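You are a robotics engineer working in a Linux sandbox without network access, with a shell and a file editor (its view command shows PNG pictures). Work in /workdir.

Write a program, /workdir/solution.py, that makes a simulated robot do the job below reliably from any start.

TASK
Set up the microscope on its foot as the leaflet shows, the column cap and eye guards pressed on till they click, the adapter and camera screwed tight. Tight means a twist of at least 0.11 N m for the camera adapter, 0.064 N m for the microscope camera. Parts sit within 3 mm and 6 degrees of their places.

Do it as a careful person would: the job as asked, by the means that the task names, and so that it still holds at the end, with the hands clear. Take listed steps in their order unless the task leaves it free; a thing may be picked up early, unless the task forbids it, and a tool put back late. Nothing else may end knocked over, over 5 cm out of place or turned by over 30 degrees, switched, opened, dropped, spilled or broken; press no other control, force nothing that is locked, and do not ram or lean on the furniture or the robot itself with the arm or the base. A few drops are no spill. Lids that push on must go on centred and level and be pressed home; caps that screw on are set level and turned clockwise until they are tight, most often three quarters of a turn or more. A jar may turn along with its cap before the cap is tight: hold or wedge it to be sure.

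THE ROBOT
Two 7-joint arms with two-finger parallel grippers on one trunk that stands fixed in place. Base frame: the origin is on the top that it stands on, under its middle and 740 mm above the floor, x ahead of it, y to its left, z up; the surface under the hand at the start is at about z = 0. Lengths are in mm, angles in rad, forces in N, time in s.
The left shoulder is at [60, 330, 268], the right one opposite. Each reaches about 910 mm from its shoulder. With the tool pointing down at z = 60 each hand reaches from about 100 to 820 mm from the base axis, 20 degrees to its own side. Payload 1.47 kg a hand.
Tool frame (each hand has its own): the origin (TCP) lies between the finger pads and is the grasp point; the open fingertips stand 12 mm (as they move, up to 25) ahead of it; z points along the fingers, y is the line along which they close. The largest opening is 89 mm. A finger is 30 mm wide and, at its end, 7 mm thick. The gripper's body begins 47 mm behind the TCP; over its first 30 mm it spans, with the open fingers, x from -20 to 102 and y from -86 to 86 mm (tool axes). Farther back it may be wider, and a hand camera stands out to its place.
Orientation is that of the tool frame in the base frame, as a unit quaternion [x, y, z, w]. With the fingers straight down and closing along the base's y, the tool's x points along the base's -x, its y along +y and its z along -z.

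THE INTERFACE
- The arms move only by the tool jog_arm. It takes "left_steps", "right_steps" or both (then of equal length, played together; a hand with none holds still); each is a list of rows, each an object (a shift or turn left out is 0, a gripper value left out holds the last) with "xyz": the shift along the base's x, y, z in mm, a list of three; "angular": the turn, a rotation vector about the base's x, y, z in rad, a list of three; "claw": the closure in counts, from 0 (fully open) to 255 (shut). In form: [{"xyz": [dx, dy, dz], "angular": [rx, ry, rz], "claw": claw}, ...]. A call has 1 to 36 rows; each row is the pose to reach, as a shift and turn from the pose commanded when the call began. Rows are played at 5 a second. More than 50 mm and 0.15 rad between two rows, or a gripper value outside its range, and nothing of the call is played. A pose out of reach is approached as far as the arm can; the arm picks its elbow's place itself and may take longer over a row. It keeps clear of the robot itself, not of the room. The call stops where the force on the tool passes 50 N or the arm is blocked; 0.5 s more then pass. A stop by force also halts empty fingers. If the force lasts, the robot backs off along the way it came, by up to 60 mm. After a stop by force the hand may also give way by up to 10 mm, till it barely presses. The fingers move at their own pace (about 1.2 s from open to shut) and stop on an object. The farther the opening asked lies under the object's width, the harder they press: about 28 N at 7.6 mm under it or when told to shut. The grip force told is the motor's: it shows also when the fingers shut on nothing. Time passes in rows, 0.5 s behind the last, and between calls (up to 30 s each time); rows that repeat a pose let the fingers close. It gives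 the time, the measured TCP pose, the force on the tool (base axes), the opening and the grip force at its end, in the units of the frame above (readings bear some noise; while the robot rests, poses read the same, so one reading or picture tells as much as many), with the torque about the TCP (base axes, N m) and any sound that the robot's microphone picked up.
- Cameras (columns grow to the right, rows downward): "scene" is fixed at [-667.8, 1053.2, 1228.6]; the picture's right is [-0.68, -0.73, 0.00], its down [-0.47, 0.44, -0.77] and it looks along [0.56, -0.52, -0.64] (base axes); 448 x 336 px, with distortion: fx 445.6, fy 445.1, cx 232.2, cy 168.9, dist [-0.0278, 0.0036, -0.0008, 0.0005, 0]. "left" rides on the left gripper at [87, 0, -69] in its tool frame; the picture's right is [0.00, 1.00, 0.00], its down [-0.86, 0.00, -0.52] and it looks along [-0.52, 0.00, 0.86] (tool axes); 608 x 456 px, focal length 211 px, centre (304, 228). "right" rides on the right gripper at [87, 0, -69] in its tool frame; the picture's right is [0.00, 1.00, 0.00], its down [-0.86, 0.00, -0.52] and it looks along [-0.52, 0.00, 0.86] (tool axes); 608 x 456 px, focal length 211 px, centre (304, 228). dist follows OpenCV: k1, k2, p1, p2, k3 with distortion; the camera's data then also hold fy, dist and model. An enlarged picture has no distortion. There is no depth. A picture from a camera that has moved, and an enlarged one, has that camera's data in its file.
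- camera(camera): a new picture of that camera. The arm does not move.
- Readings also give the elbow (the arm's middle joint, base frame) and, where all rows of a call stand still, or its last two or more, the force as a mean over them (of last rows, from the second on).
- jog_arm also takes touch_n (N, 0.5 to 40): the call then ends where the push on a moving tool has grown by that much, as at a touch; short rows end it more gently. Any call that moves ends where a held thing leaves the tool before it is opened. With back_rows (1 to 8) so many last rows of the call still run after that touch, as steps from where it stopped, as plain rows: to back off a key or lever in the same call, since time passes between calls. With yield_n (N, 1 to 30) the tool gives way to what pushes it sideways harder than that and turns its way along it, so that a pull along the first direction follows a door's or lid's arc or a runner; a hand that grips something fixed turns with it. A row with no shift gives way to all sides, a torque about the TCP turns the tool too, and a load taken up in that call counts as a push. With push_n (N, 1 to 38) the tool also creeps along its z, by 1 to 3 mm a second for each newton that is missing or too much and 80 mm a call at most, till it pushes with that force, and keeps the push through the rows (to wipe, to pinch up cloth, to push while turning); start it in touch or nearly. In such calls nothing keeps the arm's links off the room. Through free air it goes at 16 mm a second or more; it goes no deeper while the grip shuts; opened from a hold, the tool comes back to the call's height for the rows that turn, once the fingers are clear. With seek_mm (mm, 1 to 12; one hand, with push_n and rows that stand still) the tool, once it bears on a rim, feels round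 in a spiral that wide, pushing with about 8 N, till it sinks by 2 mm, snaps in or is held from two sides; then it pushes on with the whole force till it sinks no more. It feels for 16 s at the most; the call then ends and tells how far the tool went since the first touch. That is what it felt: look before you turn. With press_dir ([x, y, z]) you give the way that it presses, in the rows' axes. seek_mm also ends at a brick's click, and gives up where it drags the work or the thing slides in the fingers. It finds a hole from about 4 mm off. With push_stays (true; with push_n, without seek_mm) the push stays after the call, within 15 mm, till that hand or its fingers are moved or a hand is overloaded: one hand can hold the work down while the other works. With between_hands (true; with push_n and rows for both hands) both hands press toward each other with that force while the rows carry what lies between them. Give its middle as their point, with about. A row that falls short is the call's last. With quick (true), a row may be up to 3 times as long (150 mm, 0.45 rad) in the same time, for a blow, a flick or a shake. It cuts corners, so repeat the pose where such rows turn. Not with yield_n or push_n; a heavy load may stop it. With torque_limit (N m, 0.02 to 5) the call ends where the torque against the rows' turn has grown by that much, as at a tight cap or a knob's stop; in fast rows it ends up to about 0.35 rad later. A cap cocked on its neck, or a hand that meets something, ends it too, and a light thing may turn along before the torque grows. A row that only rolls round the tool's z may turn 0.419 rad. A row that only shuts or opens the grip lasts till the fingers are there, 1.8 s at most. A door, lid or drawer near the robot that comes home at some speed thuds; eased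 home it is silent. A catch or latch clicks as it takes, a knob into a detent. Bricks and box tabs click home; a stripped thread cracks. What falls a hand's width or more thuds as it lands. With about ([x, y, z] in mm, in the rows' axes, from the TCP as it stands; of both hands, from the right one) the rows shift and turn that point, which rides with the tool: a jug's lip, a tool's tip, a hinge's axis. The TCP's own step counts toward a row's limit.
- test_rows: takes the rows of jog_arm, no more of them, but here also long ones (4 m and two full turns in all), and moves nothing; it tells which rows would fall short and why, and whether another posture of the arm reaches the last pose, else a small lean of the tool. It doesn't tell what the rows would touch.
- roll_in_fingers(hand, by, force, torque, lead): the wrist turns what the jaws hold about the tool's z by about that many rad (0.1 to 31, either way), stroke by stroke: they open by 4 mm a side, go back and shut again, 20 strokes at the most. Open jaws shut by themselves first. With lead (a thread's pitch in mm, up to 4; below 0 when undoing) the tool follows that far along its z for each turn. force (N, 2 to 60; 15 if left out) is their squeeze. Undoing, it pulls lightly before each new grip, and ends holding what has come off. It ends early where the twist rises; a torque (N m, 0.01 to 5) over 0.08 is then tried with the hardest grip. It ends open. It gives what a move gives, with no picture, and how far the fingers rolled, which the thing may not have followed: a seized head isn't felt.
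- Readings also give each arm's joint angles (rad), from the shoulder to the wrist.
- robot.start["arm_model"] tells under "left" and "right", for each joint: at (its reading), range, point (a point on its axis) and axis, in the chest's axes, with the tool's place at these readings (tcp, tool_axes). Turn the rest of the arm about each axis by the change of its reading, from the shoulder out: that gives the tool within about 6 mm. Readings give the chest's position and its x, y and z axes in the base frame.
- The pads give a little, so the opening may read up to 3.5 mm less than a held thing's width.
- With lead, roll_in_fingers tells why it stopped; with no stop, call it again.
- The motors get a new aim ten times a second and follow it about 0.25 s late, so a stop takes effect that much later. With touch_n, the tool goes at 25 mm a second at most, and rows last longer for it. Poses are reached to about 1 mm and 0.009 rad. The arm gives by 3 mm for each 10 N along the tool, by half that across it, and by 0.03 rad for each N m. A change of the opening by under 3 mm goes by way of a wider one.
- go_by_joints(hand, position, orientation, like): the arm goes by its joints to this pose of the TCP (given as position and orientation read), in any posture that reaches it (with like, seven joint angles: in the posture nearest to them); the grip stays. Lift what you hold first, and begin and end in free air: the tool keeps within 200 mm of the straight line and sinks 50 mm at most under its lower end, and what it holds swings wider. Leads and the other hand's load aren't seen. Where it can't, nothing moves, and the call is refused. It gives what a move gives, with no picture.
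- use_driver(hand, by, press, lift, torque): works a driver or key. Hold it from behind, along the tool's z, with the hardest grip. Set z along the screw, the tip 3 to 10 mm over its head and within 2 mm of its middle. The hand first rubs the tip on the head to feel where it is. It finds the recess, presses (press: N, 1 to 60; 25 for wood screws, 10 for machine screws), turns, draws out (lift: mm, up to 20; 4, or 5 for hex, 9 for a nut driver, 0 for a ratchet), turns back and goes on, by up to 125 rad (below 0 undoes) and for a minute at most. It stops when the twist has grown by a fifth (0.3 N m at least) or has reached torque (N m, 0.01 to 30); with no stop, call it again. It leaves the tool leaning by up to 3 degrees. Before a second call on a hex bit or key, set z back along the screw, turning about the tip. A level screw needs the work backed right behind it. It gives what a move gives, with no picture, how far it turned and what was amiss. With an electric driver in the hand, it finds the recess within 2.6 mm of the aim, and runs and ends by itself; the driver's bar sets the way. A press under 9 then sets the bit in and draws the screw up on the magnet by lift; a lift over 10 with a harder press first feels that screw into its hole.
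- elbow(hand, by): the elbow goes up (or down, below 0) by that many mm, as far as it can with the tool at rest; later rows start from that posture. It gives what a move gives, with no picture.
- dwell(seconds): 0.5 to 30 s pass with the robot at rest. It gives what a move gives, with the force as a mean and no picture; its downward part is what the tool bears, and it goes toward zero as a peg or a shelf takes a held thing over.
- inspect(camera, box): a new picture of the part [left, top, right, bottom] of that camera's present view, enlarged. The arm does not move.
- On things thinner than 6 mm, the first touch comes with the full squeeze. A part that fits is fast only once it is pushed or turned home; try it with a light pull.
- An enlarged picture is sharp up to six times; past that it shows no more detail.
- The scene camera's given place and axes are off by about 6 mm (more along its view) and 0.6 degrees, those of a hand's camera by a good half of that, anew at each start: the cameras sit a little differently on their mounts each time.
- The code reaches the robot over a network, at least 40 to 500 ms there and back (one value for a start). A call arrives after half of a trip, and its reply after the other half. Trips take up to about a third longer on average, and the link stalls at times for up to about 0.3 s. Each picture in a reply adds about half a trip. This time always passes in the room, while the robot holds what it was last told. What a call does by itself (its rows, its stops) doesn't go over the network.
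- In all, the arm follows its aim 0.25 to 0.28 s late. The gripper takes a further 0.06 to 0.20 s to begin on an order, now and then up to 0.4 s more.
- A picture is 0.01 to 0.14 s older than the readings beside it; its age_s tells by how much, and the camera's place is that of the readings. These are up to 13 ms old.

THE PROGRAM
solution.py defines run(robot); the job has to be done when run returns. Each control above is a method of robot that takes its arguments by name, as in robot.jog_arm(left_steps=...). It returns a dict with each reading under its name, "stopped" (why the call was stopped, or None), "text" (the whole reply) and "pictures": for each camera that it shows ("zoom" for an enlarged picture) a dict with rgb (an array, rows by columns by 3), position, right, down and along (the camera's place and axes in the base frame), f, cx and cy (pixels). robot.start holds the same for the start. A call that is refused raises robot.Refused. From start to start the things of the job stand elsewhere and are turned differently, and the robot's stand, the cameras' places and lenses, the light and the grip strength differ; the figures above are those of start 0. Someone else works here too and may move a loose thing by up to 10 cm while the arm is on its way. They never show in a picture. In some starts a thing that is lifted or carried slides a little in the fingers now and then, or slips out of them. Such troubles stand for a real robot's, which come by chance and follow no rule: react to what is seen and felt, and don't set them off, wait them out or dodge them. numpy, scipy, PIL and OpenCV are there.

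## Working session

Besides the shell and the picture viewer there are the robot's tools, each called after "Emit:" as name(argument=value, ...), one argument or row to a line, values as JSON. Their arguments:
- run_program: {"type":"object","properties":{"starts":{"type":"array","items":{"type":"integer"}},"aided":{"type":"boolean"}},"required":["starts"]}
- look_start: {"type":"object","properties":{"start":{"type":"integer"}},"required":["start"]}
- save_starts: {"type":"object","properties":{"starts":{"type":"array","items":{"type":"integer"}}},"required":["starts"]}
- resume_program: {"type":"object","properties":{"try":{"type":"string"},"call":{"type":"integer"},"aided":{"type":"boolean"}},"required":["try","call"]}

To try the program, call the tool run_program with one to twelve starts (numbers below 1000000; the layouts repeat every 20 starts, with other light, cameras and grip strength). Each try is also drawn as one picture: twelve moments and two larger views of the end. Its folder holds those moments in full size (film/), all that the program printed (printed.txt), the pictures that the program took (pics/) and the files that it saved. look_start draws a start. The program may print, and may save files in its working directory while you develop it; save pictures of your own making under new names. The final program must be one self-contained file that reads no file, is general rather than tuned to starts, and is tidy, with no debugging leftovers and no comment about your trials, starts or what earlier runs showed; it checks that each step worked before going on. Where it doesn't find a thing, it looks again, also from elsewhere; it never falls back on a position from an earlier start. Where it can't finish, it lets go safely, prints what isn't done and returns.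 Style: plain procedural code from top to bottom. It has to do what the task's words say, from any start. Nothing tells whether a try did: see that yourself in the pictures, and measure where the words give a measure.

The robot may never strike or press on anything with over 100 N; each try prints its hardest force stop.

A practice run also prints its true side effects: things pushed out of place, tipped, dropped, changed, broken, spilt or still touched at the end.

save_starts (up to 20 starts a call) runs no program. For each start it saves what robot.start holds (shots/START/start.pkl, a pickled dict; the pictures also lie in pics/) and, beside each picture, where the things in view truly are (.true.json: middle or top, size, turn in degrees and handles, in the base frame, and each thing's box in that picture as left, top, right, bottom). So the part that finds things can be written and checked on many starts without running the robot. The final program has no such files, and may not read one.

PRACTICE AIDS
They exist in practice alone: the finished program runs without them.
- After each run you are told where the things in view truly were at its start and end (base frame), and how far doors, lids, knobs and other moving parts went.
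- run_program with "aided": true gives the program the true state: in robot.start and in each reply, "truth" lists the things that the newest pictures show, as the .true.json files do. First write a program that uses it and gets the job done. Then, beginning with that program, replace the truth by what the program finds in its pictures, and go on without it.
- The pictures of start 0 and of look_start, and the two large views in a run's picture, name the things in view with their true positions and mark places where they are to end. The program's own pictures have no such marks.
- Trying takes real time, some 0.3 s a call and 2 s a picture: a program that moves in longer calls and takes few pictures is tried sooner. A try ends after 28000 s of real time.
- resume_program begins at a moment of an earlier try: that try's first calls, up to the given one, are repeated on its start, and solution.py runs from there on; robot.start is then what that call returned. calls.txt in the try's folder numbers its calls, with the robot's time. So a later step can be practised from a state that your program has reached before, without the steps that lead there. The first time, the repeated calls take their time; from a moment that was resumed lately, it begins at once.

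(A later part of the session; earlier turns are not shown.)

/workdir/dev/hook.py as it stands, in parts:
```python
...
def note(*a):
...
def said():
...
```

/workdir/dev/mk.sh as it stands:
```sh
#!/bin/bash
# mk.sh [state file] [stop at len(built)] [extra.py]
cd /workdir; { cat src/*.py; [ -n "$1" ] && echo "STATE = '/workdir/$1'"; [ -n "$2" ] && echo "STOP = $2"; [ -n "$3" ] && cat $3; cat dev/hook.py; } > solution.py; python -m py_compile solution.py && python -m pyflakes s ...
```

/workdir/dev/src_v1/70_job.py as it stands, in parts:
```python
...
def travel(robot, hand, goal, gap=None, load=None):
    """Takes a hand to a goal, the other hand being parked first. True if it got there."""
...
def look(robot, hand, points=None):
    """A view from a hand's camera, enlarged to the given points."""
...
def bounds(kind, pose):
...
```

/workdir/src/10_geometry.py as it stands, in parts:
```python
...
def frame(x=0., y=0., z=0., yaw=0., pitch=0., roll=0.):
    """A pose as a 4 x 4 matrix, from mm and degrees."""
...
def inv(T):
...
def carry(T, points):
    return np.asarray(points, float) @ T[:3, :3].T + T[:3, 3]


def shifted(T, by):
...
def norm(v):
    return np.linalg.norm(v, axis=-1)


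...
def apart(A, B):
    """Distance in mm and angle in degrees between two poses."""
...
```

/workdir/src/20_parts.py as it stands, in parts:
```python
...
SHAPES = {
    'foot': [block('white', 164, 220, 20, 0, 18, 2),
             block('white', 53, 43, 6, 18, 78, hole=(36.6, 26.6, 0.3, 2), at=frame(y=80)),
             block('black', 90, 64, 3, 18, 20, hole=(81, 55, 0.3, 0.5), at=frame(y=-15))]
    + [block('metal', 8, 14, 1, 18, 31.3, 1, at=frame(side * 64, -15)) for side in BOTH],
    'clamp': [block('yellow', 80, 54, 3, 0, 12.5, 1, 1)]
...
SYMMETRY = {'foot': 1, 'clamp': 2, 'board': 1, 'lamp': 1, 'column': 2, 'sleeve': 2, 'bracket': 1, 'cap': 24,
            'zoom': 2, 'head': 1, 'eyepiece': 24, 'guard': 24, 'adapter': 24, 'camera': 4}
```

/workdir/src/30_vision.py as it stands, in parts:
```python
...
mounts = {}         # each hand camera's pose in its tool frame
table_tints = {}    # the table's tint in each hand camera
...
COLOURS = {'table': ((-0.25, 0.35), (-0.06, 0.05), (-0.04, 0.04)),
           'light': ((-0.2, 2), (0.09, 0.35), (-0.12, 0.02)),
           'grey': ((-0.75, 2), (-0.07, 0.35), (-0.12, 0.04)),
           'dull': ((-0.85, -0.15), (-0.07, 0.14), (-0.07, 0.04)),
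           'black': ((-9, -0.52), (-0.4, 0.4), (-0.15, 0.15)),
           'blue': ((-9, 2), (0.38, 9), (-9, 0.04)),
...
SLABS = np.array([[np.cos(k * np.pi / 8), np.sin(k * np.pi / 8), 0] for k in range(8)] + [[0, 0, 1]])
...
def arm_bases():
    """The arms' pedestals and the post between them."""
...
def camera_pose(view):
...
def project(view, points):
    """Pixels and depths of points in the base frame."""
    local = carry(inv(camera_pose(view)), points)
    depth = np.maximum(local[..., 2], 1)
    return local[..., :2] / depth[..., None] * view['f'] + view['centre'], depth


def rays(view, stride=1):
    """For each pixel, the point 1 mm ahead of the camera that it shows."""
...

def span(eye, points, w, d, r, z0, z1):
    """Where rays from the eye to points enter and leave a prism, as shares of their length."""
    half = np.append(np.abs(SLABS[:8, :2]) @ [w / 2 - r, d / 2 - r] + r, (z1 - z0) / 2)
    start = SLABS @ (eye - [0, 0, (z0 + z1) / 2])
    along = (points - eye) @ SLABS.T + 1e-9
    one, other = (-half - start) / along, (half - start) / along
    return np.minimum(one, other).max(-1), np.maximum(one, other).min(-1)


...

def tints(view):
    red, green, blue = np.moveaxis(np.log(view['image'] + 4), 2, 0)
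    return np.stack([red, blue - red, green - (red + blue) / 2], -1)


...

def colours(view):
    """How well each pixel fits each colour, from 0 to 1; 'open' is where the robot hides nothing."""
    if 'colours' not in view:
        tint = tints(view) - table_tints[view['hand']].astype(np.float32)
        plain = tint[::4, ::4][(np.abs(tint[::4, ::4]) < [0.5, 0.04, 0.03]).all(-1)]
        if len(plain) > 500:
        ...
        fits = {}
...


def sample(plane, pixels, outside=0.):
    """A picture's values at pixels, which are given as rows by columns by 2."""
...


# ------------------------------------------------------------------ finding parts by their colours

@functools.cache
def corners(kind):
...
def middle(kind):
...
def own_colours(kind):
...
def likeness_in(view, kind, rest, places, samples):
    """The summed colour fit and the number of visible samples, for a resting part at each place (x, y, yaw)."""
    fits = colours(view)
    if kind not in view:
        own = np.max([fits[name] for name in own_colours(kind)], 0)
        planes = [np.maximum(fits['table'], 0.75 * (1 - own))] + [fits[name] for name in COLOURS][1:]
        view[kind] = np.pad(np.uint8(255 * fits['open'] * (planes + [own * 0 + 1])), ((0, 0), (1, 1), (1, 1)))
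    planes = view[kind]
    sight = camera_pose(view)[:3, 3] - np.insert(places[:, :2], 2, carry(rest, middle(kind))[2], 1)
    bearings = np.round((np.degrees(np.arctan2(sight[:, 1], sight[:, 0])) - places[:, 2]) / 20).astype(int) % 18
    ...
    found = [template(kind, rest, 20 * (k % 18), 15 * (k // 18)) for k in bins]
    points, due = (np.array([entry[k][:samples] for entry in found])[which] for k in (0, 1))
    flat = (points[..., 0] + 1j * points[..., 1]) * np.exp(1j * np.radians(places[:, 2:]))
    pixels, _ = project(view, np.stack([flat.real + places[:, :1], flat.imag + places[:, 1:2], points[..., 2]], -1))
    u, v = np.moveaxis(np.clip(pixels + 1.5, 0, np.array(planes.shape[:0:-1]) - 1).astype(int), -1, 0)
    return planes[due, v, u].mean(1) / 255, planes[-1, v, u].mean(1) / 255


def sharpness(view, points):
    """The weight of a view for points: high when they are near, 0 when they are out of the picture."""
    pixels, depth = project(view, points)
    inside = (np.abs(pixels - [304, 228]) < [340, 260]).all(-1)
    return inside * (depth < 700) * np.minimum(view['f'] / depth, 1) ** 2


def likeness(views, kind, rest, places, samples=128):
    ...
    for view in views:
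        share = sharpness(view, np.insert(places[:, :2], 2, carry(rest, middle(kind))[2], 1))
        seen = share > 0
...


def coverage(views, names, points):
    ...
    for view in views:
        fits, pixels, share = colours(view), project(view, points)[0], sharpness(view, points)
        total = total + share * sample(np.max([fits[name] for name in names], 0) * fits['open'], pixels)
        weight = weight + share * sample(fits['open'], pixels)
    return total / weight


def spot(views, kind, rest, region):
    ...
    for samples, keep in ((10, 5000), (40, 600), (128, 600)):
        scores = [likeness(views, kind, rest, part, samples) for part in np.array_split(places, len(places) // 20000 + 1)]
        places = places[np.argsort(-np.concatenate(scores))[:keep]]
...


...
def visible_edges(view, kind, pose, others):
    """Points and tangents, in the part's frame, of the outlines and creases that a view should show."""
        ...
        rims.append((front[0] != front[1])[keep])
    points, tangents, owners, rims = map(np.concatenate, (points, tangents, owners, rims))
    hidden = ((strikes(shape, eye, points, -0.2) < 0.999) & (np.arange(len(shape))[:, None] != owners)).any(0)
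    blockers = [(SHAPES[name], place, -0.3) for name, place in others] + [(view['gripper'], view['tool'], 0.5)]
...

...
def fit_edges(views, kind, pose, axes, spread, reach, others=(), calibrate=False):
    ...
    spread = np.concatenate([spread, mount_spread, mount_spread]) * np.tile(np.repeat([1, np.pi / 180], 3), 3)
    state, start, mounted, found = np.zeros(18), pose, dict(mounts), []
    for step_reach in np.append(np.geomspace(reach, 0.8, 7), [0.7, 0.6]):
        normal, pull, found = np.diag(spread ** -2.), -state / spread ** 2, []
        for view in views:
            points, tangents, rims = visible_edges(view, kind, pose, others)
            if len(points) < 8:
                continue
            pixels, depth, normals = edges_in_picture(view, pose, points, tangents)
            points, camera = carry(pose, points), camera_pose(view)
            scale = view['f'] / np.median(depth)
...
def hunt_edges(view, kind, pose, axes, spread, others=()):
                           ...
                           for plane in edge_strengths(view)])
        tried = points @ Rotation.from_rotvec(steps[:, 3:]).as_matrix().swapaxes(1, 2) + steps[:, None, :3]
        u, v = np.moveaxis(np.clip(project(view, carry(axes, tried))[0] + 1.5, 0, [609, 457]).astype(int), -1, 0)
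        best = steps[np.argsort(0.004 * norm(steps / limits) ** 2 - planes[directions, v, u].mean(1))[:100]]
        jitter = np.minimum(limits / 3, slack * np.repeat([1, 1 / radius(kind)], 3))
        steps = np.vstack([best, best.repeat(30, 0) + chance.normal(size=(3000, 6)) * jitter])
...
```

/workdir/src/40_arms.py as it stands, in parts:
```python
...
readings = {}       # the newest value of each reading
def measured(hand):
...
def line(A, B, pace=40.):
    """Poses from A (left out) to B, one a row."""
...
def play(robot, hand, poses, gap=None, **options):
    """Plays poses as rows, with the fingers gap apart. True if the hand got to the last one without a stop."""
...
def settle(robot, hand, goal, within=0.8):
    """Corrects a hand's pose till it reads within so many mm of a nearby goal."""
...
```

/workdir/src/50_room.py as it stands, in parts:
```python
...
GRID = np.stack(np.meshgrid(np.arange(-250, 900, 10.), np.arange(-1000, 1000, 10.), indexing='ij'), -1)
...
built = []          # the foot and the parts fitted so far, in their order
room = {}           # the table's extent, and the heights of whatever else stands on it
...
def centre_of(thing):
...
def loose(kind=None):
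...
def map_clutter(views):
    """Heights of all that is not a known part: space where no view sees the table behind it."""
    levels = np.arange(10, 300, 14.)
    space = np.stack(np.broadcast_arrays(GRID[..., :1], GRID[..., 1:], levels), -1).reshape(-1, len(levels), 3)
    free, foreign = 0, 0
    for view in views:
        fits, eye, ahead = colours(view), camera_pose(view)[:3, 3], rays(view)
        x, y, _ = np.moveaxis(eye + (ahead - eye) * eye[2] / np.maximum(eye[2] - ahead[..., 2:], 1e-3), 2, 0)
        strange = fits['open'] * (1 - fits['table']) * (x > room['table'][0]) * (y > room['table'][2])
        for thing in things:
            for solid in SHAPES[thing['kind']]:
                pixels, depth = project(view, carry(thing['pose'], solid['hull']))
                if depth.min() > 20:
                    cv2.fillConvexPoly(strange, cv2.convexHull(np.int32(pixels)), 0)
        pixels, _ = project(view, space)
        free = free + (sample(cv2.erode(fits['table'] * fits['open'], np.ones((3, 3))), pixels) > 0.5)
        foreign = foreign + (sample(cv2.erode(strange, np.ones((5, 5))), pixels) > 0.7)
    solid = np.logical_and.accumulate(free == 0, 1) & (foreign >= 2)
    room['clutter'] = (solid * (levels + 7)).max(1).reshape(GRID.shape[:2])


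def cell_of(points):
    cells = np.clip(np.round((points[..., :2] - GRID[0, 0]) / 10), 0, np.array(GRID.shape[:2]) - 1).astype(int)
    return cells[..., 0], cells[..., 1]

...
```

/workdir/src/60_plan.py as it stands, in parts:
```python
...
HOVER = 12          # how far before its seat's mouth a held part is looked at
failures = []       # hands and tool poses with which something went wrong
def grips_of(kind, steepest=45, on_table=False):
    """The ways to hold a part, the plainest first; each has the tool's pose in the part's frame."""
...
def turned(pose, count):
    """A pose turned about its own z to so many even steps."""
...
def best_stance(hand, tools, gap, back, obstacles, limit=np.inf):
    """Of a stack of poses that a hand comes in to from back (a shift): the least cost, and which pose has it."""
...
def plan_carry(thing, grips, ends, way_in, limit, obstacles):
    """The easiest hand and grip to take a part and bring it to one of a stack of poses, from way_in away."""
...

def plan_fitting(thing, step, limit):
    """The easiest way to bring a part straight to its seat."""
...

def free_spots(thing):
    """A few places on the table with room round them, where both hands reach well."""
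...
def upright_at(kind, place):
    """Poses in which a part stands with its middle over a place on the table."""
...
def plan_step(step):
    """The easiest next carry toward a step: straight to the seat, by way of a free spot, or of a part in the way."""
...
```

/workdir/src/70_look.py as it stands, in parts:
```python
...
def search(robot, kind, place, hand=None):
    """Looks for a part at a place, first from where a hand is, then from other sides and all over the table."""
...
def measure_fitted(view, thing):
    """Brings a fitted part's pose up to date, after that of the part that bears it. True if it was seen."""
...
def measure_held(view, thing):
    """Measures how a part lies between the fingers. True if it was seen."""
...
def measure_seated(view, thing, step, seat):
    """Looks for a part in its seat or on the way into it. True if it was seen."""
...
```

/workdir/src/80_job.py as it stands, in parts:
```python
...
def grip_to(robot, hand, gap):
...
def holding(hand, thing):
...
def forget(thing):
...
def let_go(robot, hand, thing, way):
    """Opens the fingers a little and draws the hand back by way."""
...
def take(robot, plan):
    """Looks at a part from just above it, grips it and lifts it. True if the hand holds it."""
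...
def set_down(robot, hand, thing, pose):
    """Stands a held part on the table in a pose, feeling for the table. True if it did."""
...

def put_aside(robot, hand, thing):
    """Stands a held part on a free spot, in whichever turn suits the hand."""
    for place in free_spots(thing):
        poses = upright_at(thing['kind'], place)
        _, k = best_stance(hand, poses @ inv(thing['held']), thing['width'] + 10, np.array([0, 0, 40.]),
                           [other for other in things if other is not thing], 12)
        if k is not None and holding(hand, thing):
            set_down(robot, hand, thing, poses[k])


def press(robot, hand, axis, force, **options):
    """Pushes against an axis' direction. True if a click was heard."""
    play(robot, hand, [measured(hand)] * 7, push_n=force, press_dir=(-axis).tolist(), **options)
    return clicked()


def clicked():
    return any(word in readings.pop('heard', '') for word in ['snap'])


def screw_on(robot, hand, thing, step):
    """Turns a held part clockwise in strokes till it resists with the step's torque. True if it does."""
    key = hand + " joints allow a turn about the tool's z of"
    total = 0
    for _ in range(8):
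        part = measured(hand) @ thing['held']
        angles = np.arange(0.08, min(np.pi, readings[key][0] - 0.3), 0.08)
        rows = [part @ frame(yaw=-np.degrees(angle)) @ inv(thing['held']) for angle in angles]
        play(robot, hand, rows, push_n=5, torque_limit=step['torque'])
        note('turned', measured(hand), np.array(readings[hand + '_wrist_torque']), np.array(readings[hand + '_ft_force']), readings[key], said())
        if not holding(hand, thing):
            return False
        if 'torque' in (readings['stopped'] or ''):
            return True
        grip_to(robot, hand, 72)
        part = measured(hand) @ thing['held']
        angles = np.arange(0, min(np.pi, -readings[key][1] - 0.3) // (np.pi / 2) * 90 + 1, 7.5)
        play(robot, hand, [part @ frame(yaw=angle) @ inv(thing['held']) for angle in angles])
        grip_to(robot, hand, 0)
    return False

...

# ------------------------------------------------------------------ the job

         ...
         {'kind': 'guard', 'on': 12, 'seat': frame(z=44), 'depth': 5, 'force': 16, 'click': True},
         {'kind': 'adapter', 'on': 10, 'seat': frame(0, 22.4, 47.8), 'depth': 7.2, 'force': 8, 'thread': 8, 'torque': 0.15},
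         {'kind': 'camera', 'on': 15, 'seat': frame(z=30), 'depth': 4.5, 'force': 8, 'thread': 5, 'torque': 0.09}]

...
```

```bash
cd /workdir && python - <<'EOF'
import re
p='src/60_plan.py'; s=open(p).read()
old=s[s.index("def plan_fitting"):s.index("def free_spots")]
new='''def seat_of(step):
    return built[step['on']]['pose'] @ step['seat']


def plan_fitting(thing, step, limit):
    """The easiest way to bring a part straight to its seat."""
    short, kind = step.get('short', 0), thing['kind']
    goal = seat_of(step) @ frame(z=short)
    grips = grips_of(kind, 0 if 'click' in step or 'torque' in step else 30)
    plan = plan_carry(thing, grips, turned(goal, SYMMETRY[kind]), goal[:3, 2] * (step['depth'] + HOVER - short), limit, things)
    if 'hand' in plan:
        turn = inv(goal) @ plan['end']
        plan.update(start=plan['start'] @ inv(turn), tool=turn @ plan['tool'], end=goal)
    return plan


'''
s=s.replace(old,new); open(p,'w').write(s)

p='src/80_job.py'; s=open(p).read()
old=s[s.index("def put_aside"):s.index("# ------------------------------------------------------------------ the job")]
new='''def put_aside(robot, hand, thing):
    """Stands a held part on a free spot, in whichever turn suits the hand."""
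    for place in free_spots(thing):
        if holding(hand, thing):
            poses = upright_at(thing['kind'], place)
            _, k = best_stance(hand, poses @ inv(thing['held']), thing['width'] + 10, np.array([0, 0, 40.]),
                               [other for other in things if other is not thing], 12)
            if k is not None:
                set_down(robot, hand, thing, poses[k])


def press(robot, hand, axis, force, **options):
    """Pushes against an axis' direction. True if a click was heard."""
    play(robot, hand, [measured(hand)] * 7, push_n=force, press_dir=(-axis).tolist(), **options)
    return clicked()


def clicked():
    return 'snap' in readings.pop('heard', '')


def screw_on(robot, hand, thing, step):
    """Turns a held part clockwise in strokes. True once it has twice in a row resisted with the step's torque."""
    key, resisted = hand + " joints allow a turn about the tool's z of", False
    for _ in range(14):
        start = measured(hand)
        part = start @ thing['held']
        angles = np.arange(0.05, 0.8, 0.05) if resisted else np.arange(0.08, min(np.pi, readings[key][0] - 0.3), 0.08)
        rows = [part @ frame(yaw=-np.degrees(angle)) @ inv(thing['held']) for angle in angles]
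        play(robot, hand, rows, push_n=5, torque_limit=step['torque'])
        note('turned', apart(start, measured(hand))[1], measured(hand), np.array(readings[hand + '_wrist_torque']), np.array(readings[hand + '_ft_force']), readings[key], said())
        stopped = 'torque' in (readings['stopped'] or '')
        if stopped and resisted:
            return True
        resisted = stopped
        grip_to(robot, hand, 72)
        part = measured(hand) @ thing['held']
        angles = np.arange(0, min(np.pi * (readings[key][0] < 3.5), -readings[key][1] - 0.3) // (np.pi / 2) * 90 + 1, 7.5)
        play(robot, hand, [part @ frame(yaw=angle) @ inv(thing['held']) for angle in angles])
        grip_to(robot, hand, 0)
        if not holding(hand, thing):
            break
    return False


def insert(robot, hand, thing, step):
    """Lowers a held part into its seat, feels for the way in if need be and presses it home. True if it is."""
    seat = seat_of(step)
    axis, home = seat[:3, 2], seat @ inv(thing['held'])

    def to_go(tag=None):
        off = carry(inv(seat), (measured(hand) @ thing['held'])[:3, 3])
        if tag:
            note(tag, off, np.array(readings[hand + '_ft_force']) @ seat[:3, :3], np.array(readings[hand + '_wrist_torque']) @ seat[:3, :3], readings[hand + '_finger_gap'], said())
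        return off[2] - step.get('short', 0)

    start, entered, stop = (shifted(home, axis * z) for z in (step['depth'] + 3.5, step['depth'] - 5, step.get('short', -3)))
    play(robot, hand, line(measured(hand), start, 6))
    settle(robot, hand, start, 0.7)
    to_go('aligned')
    readings.pop('heard', None)
    play(robot, hand, line(start, entered, 1.5) + line(entered, stop, 5), touch_n=5)
    click = clicked()
    to_go('touch')
    left = np.inf
    while holding(hand, thing) and 1.2 < to_go() < left - 1:
        left = to_go()
        click |= press(robot, hand, axis, 8)
        to_go('push')
    if holding(hand, thing) and to_go() > 1.5 + step.get('thread', 0) and step['depth'] > 3 and not click:
        click |= press(robot, hand, axis, step['force'], seek_mm=3)
        to_go('seek')
    for force in (step['force'], step['force'] + 6) if 'click' in step else ():
        if holding(hand, thing) and not click:
            click = press(robot, hand, axis, force)
            to_go('press')
    if not holding(hand, thing):
        return False
    if 'click' in step:
        return click
    if 'torque' in step:
        return to_go() < step['thread'] + 1.5
    if to_go() > 1.5:
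        view = look(robot, hand, bounds(thing['kind'], measured(hand) @ thing['held'], 6))
        measure_held(view, thing)
    return -3 < to_go() < 1.5


def put(robot, hand, thing, step):
    """Brings a held part to its place on the part that bears it, and fits it. True if that worked."""
    lift = frame(z=step['depth'] + HOVER)
    if travel(robot, hand, seat_of(step) @ lift @ inv(thing['held']), load=thing):
        for _ in range(3):
            play(robot, hand, [measured(hand)])
            thing['pose'] = measured(hand) @ thing['held']
            mouth = carry(seat_of(step) @ lift, corners(thing['kind']) * [1.4, 1.4, 0] - [0, 0, 30])
            view = look(robot, hand, np.vstack([bounds(thing['kind'], thing['pose'], 3), mouth]))
            if not (holding(hand, thing) and measure_held(view, thing) and measure_fitted(view, built[step['on']])):
                break
            if insert(robot, hand, thing, step):
                return True
            if not holding(hand, thing):
                break
            rise = step['depth'] + HOVER - (inv(seat_of(step)) @ measured(hand) @ thing['held'])[2, 3]
            play(robot, hand, line(measured(hand), shifted(measured(hand), seat_of(step)[:3, 2] * rise), 5))
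    return False


def in_place(thing, seat, slack):
    off = inv(seat) @ thing['pose']
    point = middle(thing['kind'])
    angle = np.degrees(np.arccos(min(off[2, 2], 1))) if SYMMETRY[thing['kind']] > 2 else apart(seat, thing['pose'])[1]
    return norm(carry(off, point) - point) < slack and angle < 2 * slack


def do_step(robot, step):
    """Fits the part of one step, trying again as things turn out. True if it sits in its place."""
    kind, bearer = step['kind'], built[step['on']]
    failures.clear()
    for _ in range(10):
        if not loose(kind) and not search(robot, kind, centre_of(built[0])):
            return False
        plan = plan_step(step)
        note('PLAN', kind, plan['cost'], plan.get('hand'), plan.get('tool'), plan.get('relay') and (plan['thing']['kind'], plan['end']))
        if 'hand' not in plan:
            return False
        if not take(robot, plan):
            continue
        hand, thing = plan['hand'], plan['thing']
        fitted = set_down(robot, hand, thing, plan['end']) if plan.get('relay') else put(robot, hand, thing, step)
        if not fitted and holding(hand, thing):
            failures.append((hand, plan['end'] @ plan['tool']))
            put_aside(robot, hand, thing)
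        if 'held' not in thing:
            continue
        last = measured(hand) @ thing['held']
        tight = fitted and 'torque' in step and screw_on(robot, hand, thing, step)
        note('RELEASE' if fitted else 'LOST', last, readings[hand + '_finger_gap'], said())
        let_go(robot, hand, thing, seat_of(step)[:3, 2] * 55 if fitted else [0, 0, 55])
        if not plan.get('relay') and norm((last - seat_of(step))[:2, 3]) < 60:
            thing['pose'] = seat_of(step)
            view = look(robot, hand, np.vstack([bounds(kind, thing['pose'], 8), bounds(kind, last)]))
            measure_fitted(view, bearer)
            thing['pose'] = seat_of(step)
            seen = measure_seated(view, thing, step, seat_of(step))
            fast = tight if 'torque' in step else fitted and 'click' in step
            plain = 'torque' not in step and 'click' not in step
            if fast or plain and (in_place(thing, seat_of(step), 4 if fitted else 2.5) if seen else False):
                thing['on'] = bearer
                built.append(thing)
                return True
            if fitted and 'torque' in step:
                return False
            if seen:
                continue
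        forget(thing)
        search(robot, thing['kind'], last[:3, 3], hand)
    return False


'''
s=s.replace(old,new)
s=s.replace("""{'kind': 'adapter', 'on': 10, 'seat': frame(0, 22.4, 47.8), 'depth': 7.2, 'force': 8, 'thread': 8, 'torque': 0.15}""","""{'kind': 'adapter', 'on': 10, 'seat': frame(0, 22.4, 50), 'depth': 5, 'force': 8, 'thread': 3, 'torque': 0.15}""")
s=s.replace("""{'kind': 'camera', 'on': 15, 'seat': frame(z=30), 'depth': 4.5, 'force': 8, 'thread': 5, 'torque': 0.09}""","""{'kind': 'camera', 'on': 15, 'seat': frame(z=27.4), 'depth': 7.1, 'force': 8, 'thread': 3, 'torque': 0.09}""")
open(p,'w').write(s)
EOF
dev/mk.sh; grep -n "def take" -A45 src/80_job.py | head -5; cat runs/017_start18/printed.txt | tail -5
```

```text
24:def take(robot, plan):
25-    """Looks at a part from just above it, grips it and lifts it. True if the hand holds it."""
26-    hand, thing = plan['hand'], plan['thing']
27-    kind, way, gap = thing['kind'], way_out(thing), min(89, plan['width'] + SPARE)
28-    thing.update(pose=plan['start'], width=plan['width'])
  File "solution.py", line 1307, in put_aside
    _, k = best_stance(hand, poses @ inv(thing['held']), thing['width'] + 10, np.array([0, 0, 40.]),
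                                         ~~~~~^^^^^^^^
KeyError: 'held'
```

Emit:
run_program(
  starts=[40,41,42,43,44,45,46,47,48,49,50,51],
  aided=true,
)

```text
start 40: the simulator could not run this start; take another

start 41: the simulator could not run this start; take another

start 42: the simulator could not run this start; take another

start 43: the simulator could not run this start; take another

start 44: the simulator could not run this start; take another

start 45: the simulator could not run this start; take another

start 46: the simulator could not run this start; take another

start 47: the simulator could not run this start; take another

start 48: the simulator could not run this start; take another

start 49: the simulator could not run this start; take another

start 50: the simulator could not run this start; take another

start 51: the simulator could not run this start; take another
```

```bash
cd /workdir && ls -lt runs | head -16; ls runs/018* 2>/dev/null | head -30; df -h /workdir | tail -1; free -g | head -2
```

```text
total 188
drwxr-xr-x 4 agent agent 4096 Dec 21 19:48 018_start50
drwxr-xr-x 4 agent agent 4096 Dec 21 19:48 018_start47
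drwxr-xr-x 4 agent agent 4096 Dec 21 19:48 018_start51
drwxr-xr-x 4 agent agent 4096 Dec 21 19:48 018_start43
drwxr-xr-x 4 agent agent 4096 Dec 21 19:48 018_start40
drwxr-xr-x 4 agent agent 4096 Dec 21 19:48 018_start44
drwxr-xr-x 4 agent agent 4096 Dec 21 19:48 018_start49
drwxr-xr-x 4 agent agent 4096 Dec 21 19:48 018_start42
drwxr-xr-x 4 agent agent 4096 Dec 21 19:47 018_start46
drwxr-xr-x 4 agent agent 4096 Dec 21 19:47 018_start48
drwxr-xr-x 4 agent agent 4096 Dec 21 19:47 018_start45
drwxr-xr-x 4 agent agent 4096 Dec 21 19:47 018_start41
drwxr-xr-x 4 agent agent 4096 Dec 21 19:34 017_start18
drwxr-xr-x 4 agent agent 4096 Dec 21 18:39 016_start18
drwxr-xr-x 4 agent agent 4096 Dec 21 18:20 015_start18
runs/018_start40:
calls.pkl
log.txt
pics
printed.txt
solution.py

runs/018_start41:
calls.pkl
log.txt
pics
printed.txt
solution.py

runs/018_start42:
calls.pkl
log.txt
pics
printed.txt
solution.py

runs/018_start43:
calls.pkl
log.txt
pics
printed.txt
solution.py

runs/018_start44:
calls.pkl
/dev/vda        252G  2.5G   79G   4% /
               total        used        free      shared  buff/cache   available
Mem:               3           0           3           0           0           3
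```

```bash
cd /workdir && for d in runs/018*; do echo "== $d $(ls $d/pics | wc -l) $(stat -c '%y' $d/calls.pkl | cut -c12-19) $(stat -c %s $d/calls.pkl)"; cat $d/printed.txt | tail -3; cut -c1-200 $d/log.txt | tail -3; done; nproc; ps aux --sort=-%mem | head -5; dmesg 2>/dev/null | tail -5
```

```text
== runs/018_start40 34 19:50:59 5859082
44 t116 elbow left [-0.01, -0.47, 0.53, 2.46, 0.25, 1.1, 0.88] [-30.6, 303.9, 547.9]
46 t122 travel left [369.5, 169.7, 215.0][-90.0, 0.0, 180.0] True None [0.99, -1.55, -0.1] [0.34, -0.39, 0.13, 2.46, 0.05, 1.07, -1.13]
48 t123 calibrated [369.8, 149.8, -0.0][-89.8, -0.0, -0.0] 0.79 ([-1.3, 1.4, -0.1][-0.3, -0.2, -0.1] [1.8, -2.0, -4.8][-0.0, -0.2, 0.2])
== runs/018_start41 34 19:50:31 6005965
42 t118 travel left [349.7, 35.8, 215.0][30.0, 0.0, 180.0] True None [0.14, -0.51, 0.3] [0.34, -0.19, 0.44, 2.27, 0.1, 1.05, 1.24]
46 t126 travel left [367.0, 65.8, 215.0][-90.0, 0.0, 180.0] True None [0.12, 0.39, 0.9] [0.49, -0.21, 0.21, 2.29, 0.05, 1.05, -0.9]
48 t127 calibrated [367.1, 46.2, 0.0][-97.6, -0.0, -0.0] 0.84 ([-3.5, 0.7, 0.3][0.7, 0.1, 0.2] [1.2, 0.6, 4.8][0.3, -0.2, 0.1])
== runs/018_start42 34 19:51:10 6251520
45 t123 travel left [155.9, -129.2, 215.0][-0.0, 0.0, 180.0] True None [-0.53, -1.28, 0.2] [0.7, 0.02, 0.68, 2.06, -0.01, 1.07, 1.38]
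49 t133 travel left [195.9, -129.2, 215.0][180.0, 0.0, 180.0] True None [0.37, 1.22, -0.2] [0.59, 0.05, 0.7, 2.03, -0.03, 1.07, -1.83]
51 t134 calibrated [176.0, -129.1, -0.0][16.3, 0.0, 0.0] 0.8 ([-0.1, 2.0, -8.9][-1.0, 0.5, -0.0] [-1.0, -0.3, -4.6][-0.7, 0.4, 0.2])
== runs/018_start43 34 19:51:45 6081447
42 t132 travel left [280.9, 181.2, 215.0][30.0, 0.0, 180.0] True None [0.68, 0.61, 0.5] [-0.02, -0.84, 0.5, 2.68, 0.4, 1.26, 0.73]
46 t143 travel left [315.6, 201.2, 215.0][-150.0, 0.0, -180.0] True None [0.14, -0.49, 0.4] [0.66, -0.65, -0.17, 2.64, -0.11, 1.14, -2.05]
48 t144 calibrated [297.1, 193.7, -0.0][-87.4, 0.0, -0.0] 0.84 ([2.1, 2.3, -1.2][0.0, -0.0, -0.2] [2.0, -1.9, -6.3][-0.1, 0.3, 0.0])
== runs/018_start44 34 19:51:12 5982845
44 t129 travel left [347.5, -137.7, 215.0][-0.0, 0.0, 180.0] True None [-1.01, -0.89, 0.8] [0.86, 0.28, 0.19, 1.72, -0.06, 1.15, 1.06]
48 t139 travel left [387.5, -137.7, 215.0][180.0, 0.0, 180.0] True None [0.39, 0.21, -0.1] [0.51, 0.4, 0.54, 1.62, -0.21, 1.18, -2.04]
50 t140 calibrated [367.7, -137.9, -0.0][-93.9, -0.0, -0.0] 0.83 ([2.9, 2.1, 1.8][0.3, -0.2, 0.5] [1.2, -1.5, 0.8][0.5, -0.5, -0.6])
== runs/018_start45 34 19:50:29 6232936
43 t111 travel left [511.2, -154.5, 215.0][60.0, 0.0, 180.0] True None [-0.89, -0.24, -0.5] [0.92, 0.74, -0.16, 1.03, 0.11, 1.38, 1.82]
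48 t124 travel left [279.9, -275.0, 215.0][150.0, 0.0, 180.0] True None [-0.54, -0.11, 0.8] [0.81, 0.74, 0.69, 1.16, -0.45, 1.39, -2.22]
50 t125 calibrated [401.3, -344.7, 0.0][-91.4, -0.0, -0.0] 0.78 ([4.7, 0.2, -3.2][0.4, 0.1, 0.2] [-0.9, -1.9, -4.2][-0.0, 0.2, 0.0])
== runs/018_start46 34 19:50:37 6292523
44 t125 travel left [329.0, -97.2, 215.0][-0.0, 0.0, 180.0] True None [-0.24, 0.01, -0.2] [0.92, 0.13, 0.1, 1.92, -0.02, 1.09, 1.01]
48 t135 travel left [369.0, -97.2, 215.0][180.0, 0.0, 180.0] True None [-0.04, -0.59, 0.1] [0.73, 0.21, 0.24, 1.82, -0.06, 1.12, -2.15]
50 t136 calibrated [349.1, -97.5, 0.0][-88.4, -0.0, -0.0] 0.8 ([1.1, 1.8, -5.0][-0.4, 0.4, -0.0] [3.2, -0.8, 10.8][-0.2, 0.3, 0.2])
== runs/018_start47 34 19:51:38 5870879
43 t119 travel left [355.7, -48.1, 215.0][30.0, 0.0, 180.0] True None [-0.24, -0.05, -0.8] [0.64, 0.05, 0.28, 2.02, -0.02, 1.07, 1.45]
47 t127 travel left [373.1, -18.1, 215.0][-90.0, 0.0, 180.0] True None [-0.06, 0.35, -0.7] [0.55, 0.01, 0.29, 2.08, -0.0, 1.06, -0.73]
49 t128 calibrated [373.3, -38.1, -0.0][-89.5, -0.0, -0.0] 0.82 ([0.7, -0.8, -2.9][-0.3, -0.2, 0.4] [1.5, 0.0, -3.9][-0.5, -0.1, 0.2])
== runs/018_start48 34 19:50:22 6322718
42 t108 travel left [367.5, -253.2, 215.0][60.0, 0.0, 180.0] True None [-1.12, 0.21, 0.3] [1.16, 0.72, -0.13, 1.06, 0.09, 1.37, 2.09]
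46 t117 travel left [387.5, -218.6, 215.0][-120.0, 0.0, -180.0] True None [-0.12, -0.64, 0.2] [0.8, 0.64, 0.36, 1.22, -0.22, 1.32, -0.95]
48 t118 calibrated [380.1, -237.5, -0.0][-78.7, -0.0, -0.0] 0.84 ([1.1, 2.6, 3.4][-0.2, 0.2, 0.2] [-2.0, -0.4, -8.8][-0.1, -0.4, 0.2])
== runs/018_start49 34 19:51:09 5959710
43 t120 travel left [374.7, 9.8, 215.0][30.0, 0.0, 180.0] True None [1.02, -0.41, -1.5] [0.48, -0.05, 0.32, 2.14, 0.01, 1.05, 1.31]
47 t128 travel left [392.0, 39.8, 215.0][-90.0, 0.0, 180.0] True None [0.8, -0.31, 0.2] [0.5, -0.08, 0.22, 2.17, 0.02, 1.05, -0.87]
49 t128 calibrated [392.1, 19.9, -0.0][-89.0, 0.0, -0.0] 0.82 ([0.9, 1.4, -2.7][0.0, 0.2, 0.2] [-1.1, -3.1, 1.0][0.3, 0.2, -0.1])
== runs/018_start50 34 19:51:40 5913570
43 t124 travel left [275.4, 56.4, 215.0][30.0, 0.0, 180.0] True None [-0.87, 0.38, 0.1] [0.25, -0.49, 0.59, 2.46, 0.3, 1.11, 1.18]
47 t133 travel left [292.7, 86.4, 215.0][-90.0, 0.0, 180.0] True None [0.11, -0.62, 0.4] [0.62, -0.45, 0.18, 2.5, 0.08, 1.08, -0.83]
49 t134 calibrated [292.6, 66.8, -0.0][-88.9, -0.0, -0.0] 0.79 ([-0.3, -2.0, -3.3][0.5, -0.4, -0.3] [-0.4, -1.0, -0.6][0.7, -0.4, 0.1])
== runs/018_start51 28 19:51:59 5095949
54 t145 untangled left [239.6, 619.8, 400.0][90.0, 0.1, 179.8] [-0.99, -0.43, -0.02, 1.96, -0.0, 1.61, 0.56]
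57 t156 travel left [283.2, -259.7, 215.0][180.0, 0.0, 180.0] False None [-9.79, 27.64, 89.7] [0.62, 0.62, 0.94, 1.2, -0.48, 1.55, -1.68]
57 t156 calibrated [263.3, -259.6, 0.0][95.2, 0.0, -0.0] 0.81 ([-2.9, 8.2, 6.5][-0.0, 0.2, 0.5] [0.3, -2.3, 2.8][-1.0, 0.3, -0.1])
2
USER       PID %CPU %MEM    VSZ   RSS TTY      STAT START   TIME COMMAND
root         1  0.4  0.3  67880 13376 ?        S<Ll 15:49   1:16 /process_api --firecracker-init --addr 0.0.0.0:2024 --max-ws-buffer-size 32768 --block-local-connections --log-vsock-port 5002 --control-vsock-port 5001 --listen-vsock-port 2024 --tcp-readiness-only --auth-required
agent    20330 50.0  0.1   7112  4212 ?        R    20:06   0:00 ps aux --sort=-%mem
agent      444  0.0  0.0   6072  3560 ?        Ss   15:49   0:00 bash /dev/fd/3
```

```bash
cd /workdir && python - <<'EOF'
p='src/10_geometry.py'; s=open(p).read()
s=s.replace("""    return np.asarray(points, float) @ T[:3, :3].T + T[:3, 3]""","""    return (T[:3, :3] @ np.reshape(points, (-1, 3)).T + T[:3, 3:]).T.reshape(np.shape(points))""")
open(p,'w').write(s)
p='src/30_vision.py'; s=open(p).read()
old=s[s.index("def span"):s.index("def tints")]
new='''def span(start, along, w, d, r, z0, z1):
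    """Where rays enter and leave a prism, as shares of their length; start and along are taken across the slabs."""
    half = np.append(np.abs(SLABS[:8, :2]) @ [w / 2 - r, d / 2 - r] + r, (z1 - z0) / 2)
    centre, reach = (SLABS[:, 2] * (z0 + z1) / 2 - start)[:, None] / along, half[:, None] / np.abs(along)
    return (centre - reach).max(0), (centre + reach).min(0)


def strikes(shape, eye, points, grow=0.):
    """For each block and each ray from the eye to a point, at what share of the ray they meet."""
    shares, sights = [], (points - eye).reshape(-1, 3).T
    for solid in shape:
        start, along = SLABS @ carry(solid['into'], eye), SLABS @ solid['into'][:3, :3] @ sights + 1e-9
        w, d, r, z0, z1 = solid['size']
        near, far = span(start, along, w + 2 * grow, d + 2 * grow, r, z0 - grow, z1 + grow)
        if solid['hole']:
            hw, hd, hr, _ = solid['hole']
            enters, leaves = span(start, along, hw - 2 * grow, hd - 2 * grow, hr - max(grow, 0), z0 - 9, z1 + 9)
            near = np.where(enters <= near, np.maximum(near, leaves), near)
        shares.append(np.where((near < far) & (near > 0), near, np.inf).reshape(points.shape[:-1]))
    return np.array(shares)


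'''
s=s.replace(old,new)
old=s[s.index("def colours"):s.index("def sample")]
new='''def colours(view, *names):
    """How well each pixel fits one of these colours, from 0 to 1; 'open' is where the robot hides nothing."""
    if 'colours' not in view:
        tint = tints(view) - table_tints[view['hand']].astype(np.float32)
        plain = tint[::4, ::4][(np.abs(tint[::4, ::4]) < [0.5, 0.04, 0.03]).all(-1)]
        if len(plain) > 500:
            tint -= np.percentile(plain, [60, 50, 50], 0).diagonal()
        fits = {'open': 1}
        for name, ranges in COLOURS.items():
            fits[name] = np.prod([np.clip(np.minimum(plane - low, high - plane) / soft + 0.5, 0, 1) for plane, (low, high), soft
                                  in zip(cv2.split(tint), ranges, (0.2, 0.04, 0.03))], 0)
        fits['grey'] *= 1 - 0.8 * fits['table']
        fits['dull'] *= 1 - 0.8 * fits['table']
        ahead, camera = rays(view, 4), camera_pose(view)
        shares = np.vstack([strikes(view['gripper'], mounts[view['hand']][:3, 3], carry(inv(view['tool']), ahead), 2),
                            strikes(arm_bases(), camera[:3, 3], ahead)])
        unhidden = cv2.resize(np.float32(np.isinf(shares).all(0)), tint.shape[1::-1])
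        view['colours'] = {name: np.uint8(255 * unhidden * fit) for name, fit in fits.items()}
    return np.max([view['colours'][name] for name in names], 0) / np.float32(255)


'''
s=s.replace(old,new)
s=s.replace('''    fits = colours(view)
    if kind not in view:
        own = np.max([fits[name] for name in own_colours(kind)], 0)
        planes = [np.maximum(fits['table'], 0.75 * (1 - own))] + [fits[name] for name in COLOURS][1:]
        view[kind] = np.pad(np.uint8(255 * fits['open'] * (planes + [own * 0 + 1])), ((0, 0), (1, 1), (1, 1)))
    planes = view[kind]
''','''    if view.get('sought') != kind:
        planes = [colours(view, name) for name in (*COLOURS, 'open')]
        planes[0] = np.maximum(planes[0], 0.75 * (planes[-1] - colours(view, *own_colours(kind))))
        view.update(sought=kind, planes=np.array([np.pad(np.uint8(255 * plane), 1) for plane in planes]))
    planes = view['planes']
''')
s=s.replace('''        fits, pixels, share = colours(view), project(view, points)[0], sharpness(view, points)
        total = total + share * sample(np.max([fits[name] for name in names], 0) * fits['open'], pixels)
        weight = weight + share * sample(fits['open'], pixels)
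''','''        pixels, share = sharpness(view, points)
        total = total + share * sample(colours(view, *names), pixels)
        weight = weight + share * sample(colours(view, 'open'), pixels)
''')
s=s.replace('''    """The weight of a view for points: high when they are near, 0 when they are out of the picture."""
    pixels, depth = project(view, points)
    inside = (np.abs(pixels - [304, 228]) < [340, 260]).all(-1)
    return inside * (depth < 700) * np.minimum(view['f'] / depth, 1) ** 2
''','''    """The pixels of points, and a view's weight for them: high when they are near, 0 when out of the picture."""
    pixels, depth = project(view, points)
    inside = (np.abs(pixels[..., 0] - 304) < 340) & (np.abs(pixels[..., 1] - 228) < 260)
    return pixels, inside * (depth < 700) * np.minimum(view['f'] / depth, 1) ** 2
''')
s=s.replace("        share = sharpness(view, np.insert(","        _, share = sharpness(view, np.insert(")
s=s.replace('''    points, tangents, owners, rims = map(np.concatenate, (points, tangents, owners, rims))
''','''    points, tangents, owners, rims = map(np.concatenate, (points, tangents, owners, rims))
''')
s=s.replace('''    state, start, mounted, found = np.zeros(18), pose, dict(mounts), []
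    for step_reach in np.append(np.geomspace(reach, 0.8, 7), [0.7, 0.6]):
        normal, pull, found = np.diag(spread ** -2.), -state / spread ** 2, []
        for view in views:
            points, tangents, rims = visible_edges(view, kind, pose, others)
            if len(points) < 8:
''','''    state, start, mounted, found = np.zeros(18), pose, dict(mounts), []
    views = [view for view in views if norm(project(view, carry(pose, middle(kind)))[0] - [304, 228]) < 700]
    for count, step_reach in enumerate(np.append(np.geomspace(reach, 0.8, 7), [0.7, 0.6])):
        normal, pull, found = np.diag(spread ** -2.), -state / spread ** 2, []
        if count % 3 == 0:
            edges = [visible_edges(view, kind, pose, others) for view in views]
        for view, (points, tangents, rims) in zip(views, edges):
            if len(points) < 8:
''')
open(p,'w').write(s)
p='src/50_room.py'; s=open(p).read()
s=s.replace("""        fits, eye, ahead = colours(view), camera_pose(view)[:3, 3], rays(view)
""","""        table, eye, ahead = colours(view, 'table'), camera_pose(view)[:3, 3], rays(view)
""")
s=s.replace("strange = fits['open'] * (1 - fits['table']) * (x >","strange = (colours(view, 'open') - table) * (x >")
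s=s.replace("cv2.erode(fits['table'] * fits['open'], np.ones((3, 3)))","cv2.erode(table, np.ones((3, 3)))")
open(p,'w').write(s)
EOF
python dev/inv.py runs/018_start40 2>&1 | cut -c1-150
```

```text
14 151
tint 0.0 real 0.0 cpu 151 MB
tint 0.0 real 0.0 cpu 151 MB
table 0.9 real 0.9 cpu 188 MB
spot foot 1.7 real 2.7 cpu 211 MB
fit 0.4 real 0.4 cpu 211 MB
clutter 0.7 real 1.2 cpu 271 MB
cal 0.5 real 0.5 cpu 271 MB
stock 43.8 real 61.0 cpu 271 MB
         3962042 function calls in 43.781 seconds

   Ordered by: cumulative time
   List reduced from 255 to 18 due to restriction <18>

   ncalls  tottime  percall  cumtime  percall filename:lineno(function)
        1    0.000    0.000   43.781   43.781 /workdir/dev/inv.py:13(T)
        1    0.000    0.000   43.780   43.780 /workdir/dev/inv.py:24(<lambda>)
        1    0.001    0.001   43.780   43.780 /workdir/src/50_room.py:42(take_stock)
       13    0.069    0.005   26.975    2.075 /workdir/src/30_vision.py:258(spot)
      416    0.680    0.002   24.824    0.060 /workdir/src/30_vision.py:235(likeness)
     1869    6.607    0.004   22.176    0.012 /workdir/src/30_vision.py:209(likeness_in)
       84    0.004    0.000   16.698    0.199 /workdir/src/30_vision.py:372(fit_resting)
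       84    1.008    0.012   16.678    0.199 /workdir/src/30_vision.py:332(fit_edges)
     6045    2.214    0.000    8.193    0.001 /workdir/src/30_vision.py:84(strikes)
    24769    0.770    0.000    7.411    0.000 /workdir/src/30_vision.py:184(template)
     1482    1.076    0.001    6.805    0.005 /workdir/src/30_vision.py:287(visible_edges)
    14291    1.855    0.000    5.218    0.000 /workdir/src/30_vision.py:63(project)
    87517    4.027    0.000    5.097    0.000 /workdir/src/10_geometry.py:36(carry)
    33933    3.304    0.000    4.753    0.000 /workdir/src/30_vision.py:77(span)
     3366    0.991    0.000    4.013    0.001 /workdir/src/30_vision.py:316(nearest_edges)
   142418    3.246    0.000    3.246    0.000 {method 'reduce' of 'numpy.ufunc' objects}
    10514    0.220    0.000    2.112    0.000 /workdir/src/30_vision.py:137(sample)
     2200    1.185    0.001    1.937    0.001 /workdir/src/20_parts.py:54(distance_to)
```

```bash
cd /workdir && python - <<'EOF'
import numpy as np,cv2,time
T=np.eye(4); T[:3,:3]=np.random.rand(3,3)
for N in (1,30,300,3000,200000):
    P=np.random.rand(N,3)
    for name,f in (('blasT',lambda:(T[:3,:3]@P.T+T[:3,3:]).T),('old',lambda:P@T[:3,:3].T+T[:3,3]),('cv',lambda:cv2.transform(P.reshape(-1,1,3),T[:3]).reshape(P.shape))):
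        n=max(20,20000//N); t=time.time(); c=time.process_time()
        for _ in range(n): f()
        print(N,name,'%.1f us real %.1f cpu'%((time.time()-t)/n*1e6,(time.process_time()-c)/n*1e6))
EOF
env | grep -i -E "thread|omp|blas"; python -c "import threadpoolctl" 
```

```text
1 blasT 11.0 us real 10.9 cpu
1 old 6.9 us real 6.5 cpu
1 cv 4.0 us real 3.9 cpu
30 blasT 10.4 us real 9.6 cpu
30 old 8.5 us real 8.5 cpu
30 cv 5.0 us real 5.0 cpu
300 blasT 14.3 us real 14.4 cpu
300 old 18.1 us real 18.2 cpu
300 cv 6.4 us real 6.4 cpu
3000 blasT 68.5 us real 59.5 cpu
3000 old 99.9 us real 100.3 cpu
3000 cv 13.0 us real 13.1 cpu
200000 blasT 6607.6 us real 13001.0 cpu
200000 old 10321.2 us real 20359.4 cpu
200000 cv 961.5 us real 1943.0 cpuTraceback (most recent call last):
  File "<string>", line 1, in <module>
    import threadpoolctl
ModuleNotFoundError: No module named 'threadpoolctl'
```

```bash
cd /workdir && python - <<'EOF'
p='src/10_geometry.py'; s=open(p).read()
s=s.replace("""    return (T[:3, :3] @ np.reshape(points, (-1, 3)).T + T[:3, 3:]).T.reshape(np.shape(points))""","""    points = np.asarray(points, float)
    return cv2.transform(points.reshape(-1, 1, 3), T[:3]).reshape(points.shape) if points.size else points""")
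s=s.replace("""    return np.linalg.norm(v, axis=-1)""","""    return np.sqrt(np.einsum('...i,...i', v, v))""")
open(p,'w').write(s)
p='src/30_vision.py'; s=open(p).read()
s=s.replace("""    local = carry(inv(camera_pose(view)), points)
    depth = np.maximum(local[..., 2], 1)
    return local[..., :2] / depth[..., None] * view['f'] + view['centre'], depth
""","""    x, y, depth = np.moveaxis(carry(inv(camera_pose(view)), points), -1, 0)
    depth = np.maximum(depth, 1)
    return np.stack([x * view['f'] / depth + view['centre'][0], y * view['f'] / depth + view['centre'][1]], -1), depth
""")
old=s[s.index("        tried = points @ Rotation"):s.index("        jitter = np.minimum(limits / 3")]
new="""        scores = []
        for some in np.array_split(steps, 12):
            tried = points @ Rotation.from_rotvec(some[:, 3:]).as_matrix().swapaxes(1, 2) + some[:, None, :3]
            scores.append(pick(planes, directions, project(view, carry(axes, tried))[0]).mean(1))
        best = steps[np.argsort(0.004 * norm(steps / limits) ** 2 - np.concatenate(scores))[:100]]
"""
s=s.replace(old,new)
s=s.replace("""    u, v = np.moveaxis(np.clip(pixels + 1.5, 0, np.array(planes.shape[:0:-1]) - 1).astype(int), -1, 0)
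    return planes[due, v, u].mean(1) / 255, planes[-1, v, u].mean(1) / 255
""","""    return pick(planes, due, pixels).mean(1) / 255, pick(planes, len(COLOURS), pixels).mean(1) / 255
""")
s=s.replace('''# ------------------------------------------------------------------ finding parts by their colours
''','''def pick(planes, which, pixels):
    """The values nearest to pixels in a stack of pictures that have a blank rim of one pixel."""
    u, v = np.clip(pixels[..., 0] + 1.5, 0, 609).astype(int), np.clip(pixels[..., 1] + 1.5, 0, 457).astype(int)
    return planes.ravel()[(which * 458 + v) * 610 + u]


# ------------------------------------------------------------------ finding parts by their colours
''')
s=s.replace("np.array([entry[k][:samples] for entry in found])[which]","np.array([entry[k][:samples] for entry in found]).take(which, 0)")
s=s.replace("len(places) // 20000 + 1","len(places) * samples // 60000 + 1")
open(p,'w').write(s)
p='src/50_room.py'; s=open(p).read()
old=s[s.index("    levels = np.arange(10, 300, 14.)"):s.index("def cell_of")]
new='''    levels = np.arange(10, 300, 14.)
    free, foreign = np.zeros((2, len(levels), *GRID.shape[:2]), np.uint8)
    for view in views:
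        table, eye, ahead = colours(view, 'table'), camera_pose(view)[:3, 3], rays(view, 4)
        x, y, _ = np.moveaxis(eye + (ahead - eye) * eye[2] / np.maximum(eye[2] - ahead[..., 2:], 1e-3), 2, 0)
        over_table = cv2.resize(np.float32((x > room['table'][0]) & (y > room['table'][2])), table.shape[::-1])
        strange = (colours(view, 'open') - table) * over_table
        for thing in things:
            for solid in SHAPES[thing['kind']]:
                pixels, depth = project(view, carry(thing['pose'], solid['hull']))
                if depth.min() > 20:
                    cv2.fillConvexPoly(strange, cv2.convexHull(np.int32(pixels)), 0)
        table, strange = cv2.erode(table, np.ones((3, 3))), cv2.erode(strange, np.ones((5, 5)))
        for k, level in enumerate(levels):
            pixels, _ = project(view, np.insert(GRID, 2, level, -1))
            free[k] += sample(table, pixels) > 0.5
            foreign[k] += sample(strange, pixels) > 0.7
    solid = np.logical_and.accumulate(free == 0) & (foreign >= 2)
    room['clutter'] = (solid * (levels + 7)[:, None, None]).max(0)


'''
s=s.replace(old,new)
open(p,'w').write(s)
EOF
python dev/inv.py runs/018_start40 2>&1 | cut -c1-150
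```

```text
14 151
tint 0.0 real 0.0 cpu 151 MB
tint 0.0 real 0.0 cpu 151 MB
table 1.1 real 1.1 cpu 189 MB
spot foot 2.1 real 2.1 cpu 199 MB
fit 0.5 real 0.5 cpu 199 MB
clutter 0.5 real 0.5 cpu 199 MB
cal 0.7 real 0.7 cpu 199 MB
stock 47.0 real 46.3 cpu 224 MB
         4635204 function calls in 47.019 seconds

   Ordered by: cumulative time
   List reduced from 253 to 18 due to restriction <18>

   ncalls  tottime  percall  cumtime  percall filename:lineno(function)
        1    0.000    0.000   47.019   47.019 /workdir/dev/inv.py:13(T)
        1    0.000    0.000   47.019   47.019 /workdir/dev/inv.py:24(<lambda>)
        1    0.001    0.001   47.019   47.019 /workdir/src/50_room.py:42(take_stock)
       13    0.066    0.005   29.745    2.288 /workdir/src/30_vision.py:263(spot)
      673    0.814    0.001   27.983    0.042 /workdir/src/30_vision.py:240(likeness)
     3057    4.047    0.001   24.074    0.008 /workdir/src/30_vision.py:215(likeness_in)
       84    0.003    0.000   17.164    0.204 /workdir/src/30_vision.py:377(fit_resting)
       84    1.131    0.013   17.146    0.204 /workdir/src/30_vision.py:337(fit_edges)
    62661    0.948    0.000    8.920    0.000 /workdir/src/30_vision.py:190(template)
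     6045    2.522    0.000    7.996    0.001 /workdir/src/30_vision.py:84(strikes)
    17535    2.707    0.000    6.903    0.000 /workdir/src/30_vision.py:63(project)
     1482    0.992    0.001    6.466    0.004 /workdir/src/30_vision.py:292(visible_edges)
    33933    3.343    0.000    4.772    0.000 /workdir/src/30_vision.py:77(span)
     3366    0.994    0.000    4.460    0.001 /workdir/src/30_vision.py:321(nearest_edges)
   129078    3.609    0.000    3.609    0.000 {method 'reduce' of 'numpy.ufunc' objects}
     6114    2.089    0.000    3.257    0.001 /workdir/src/30_vision.py:144(pick)
     2200    1.516    0.001    3.026    0.001 /workdir/src/20_parts.py:54(distance_to)
     5592    0.682    0.000    2.748    0.000 /workdir/src/30_vision.py:233(sharpness)
```

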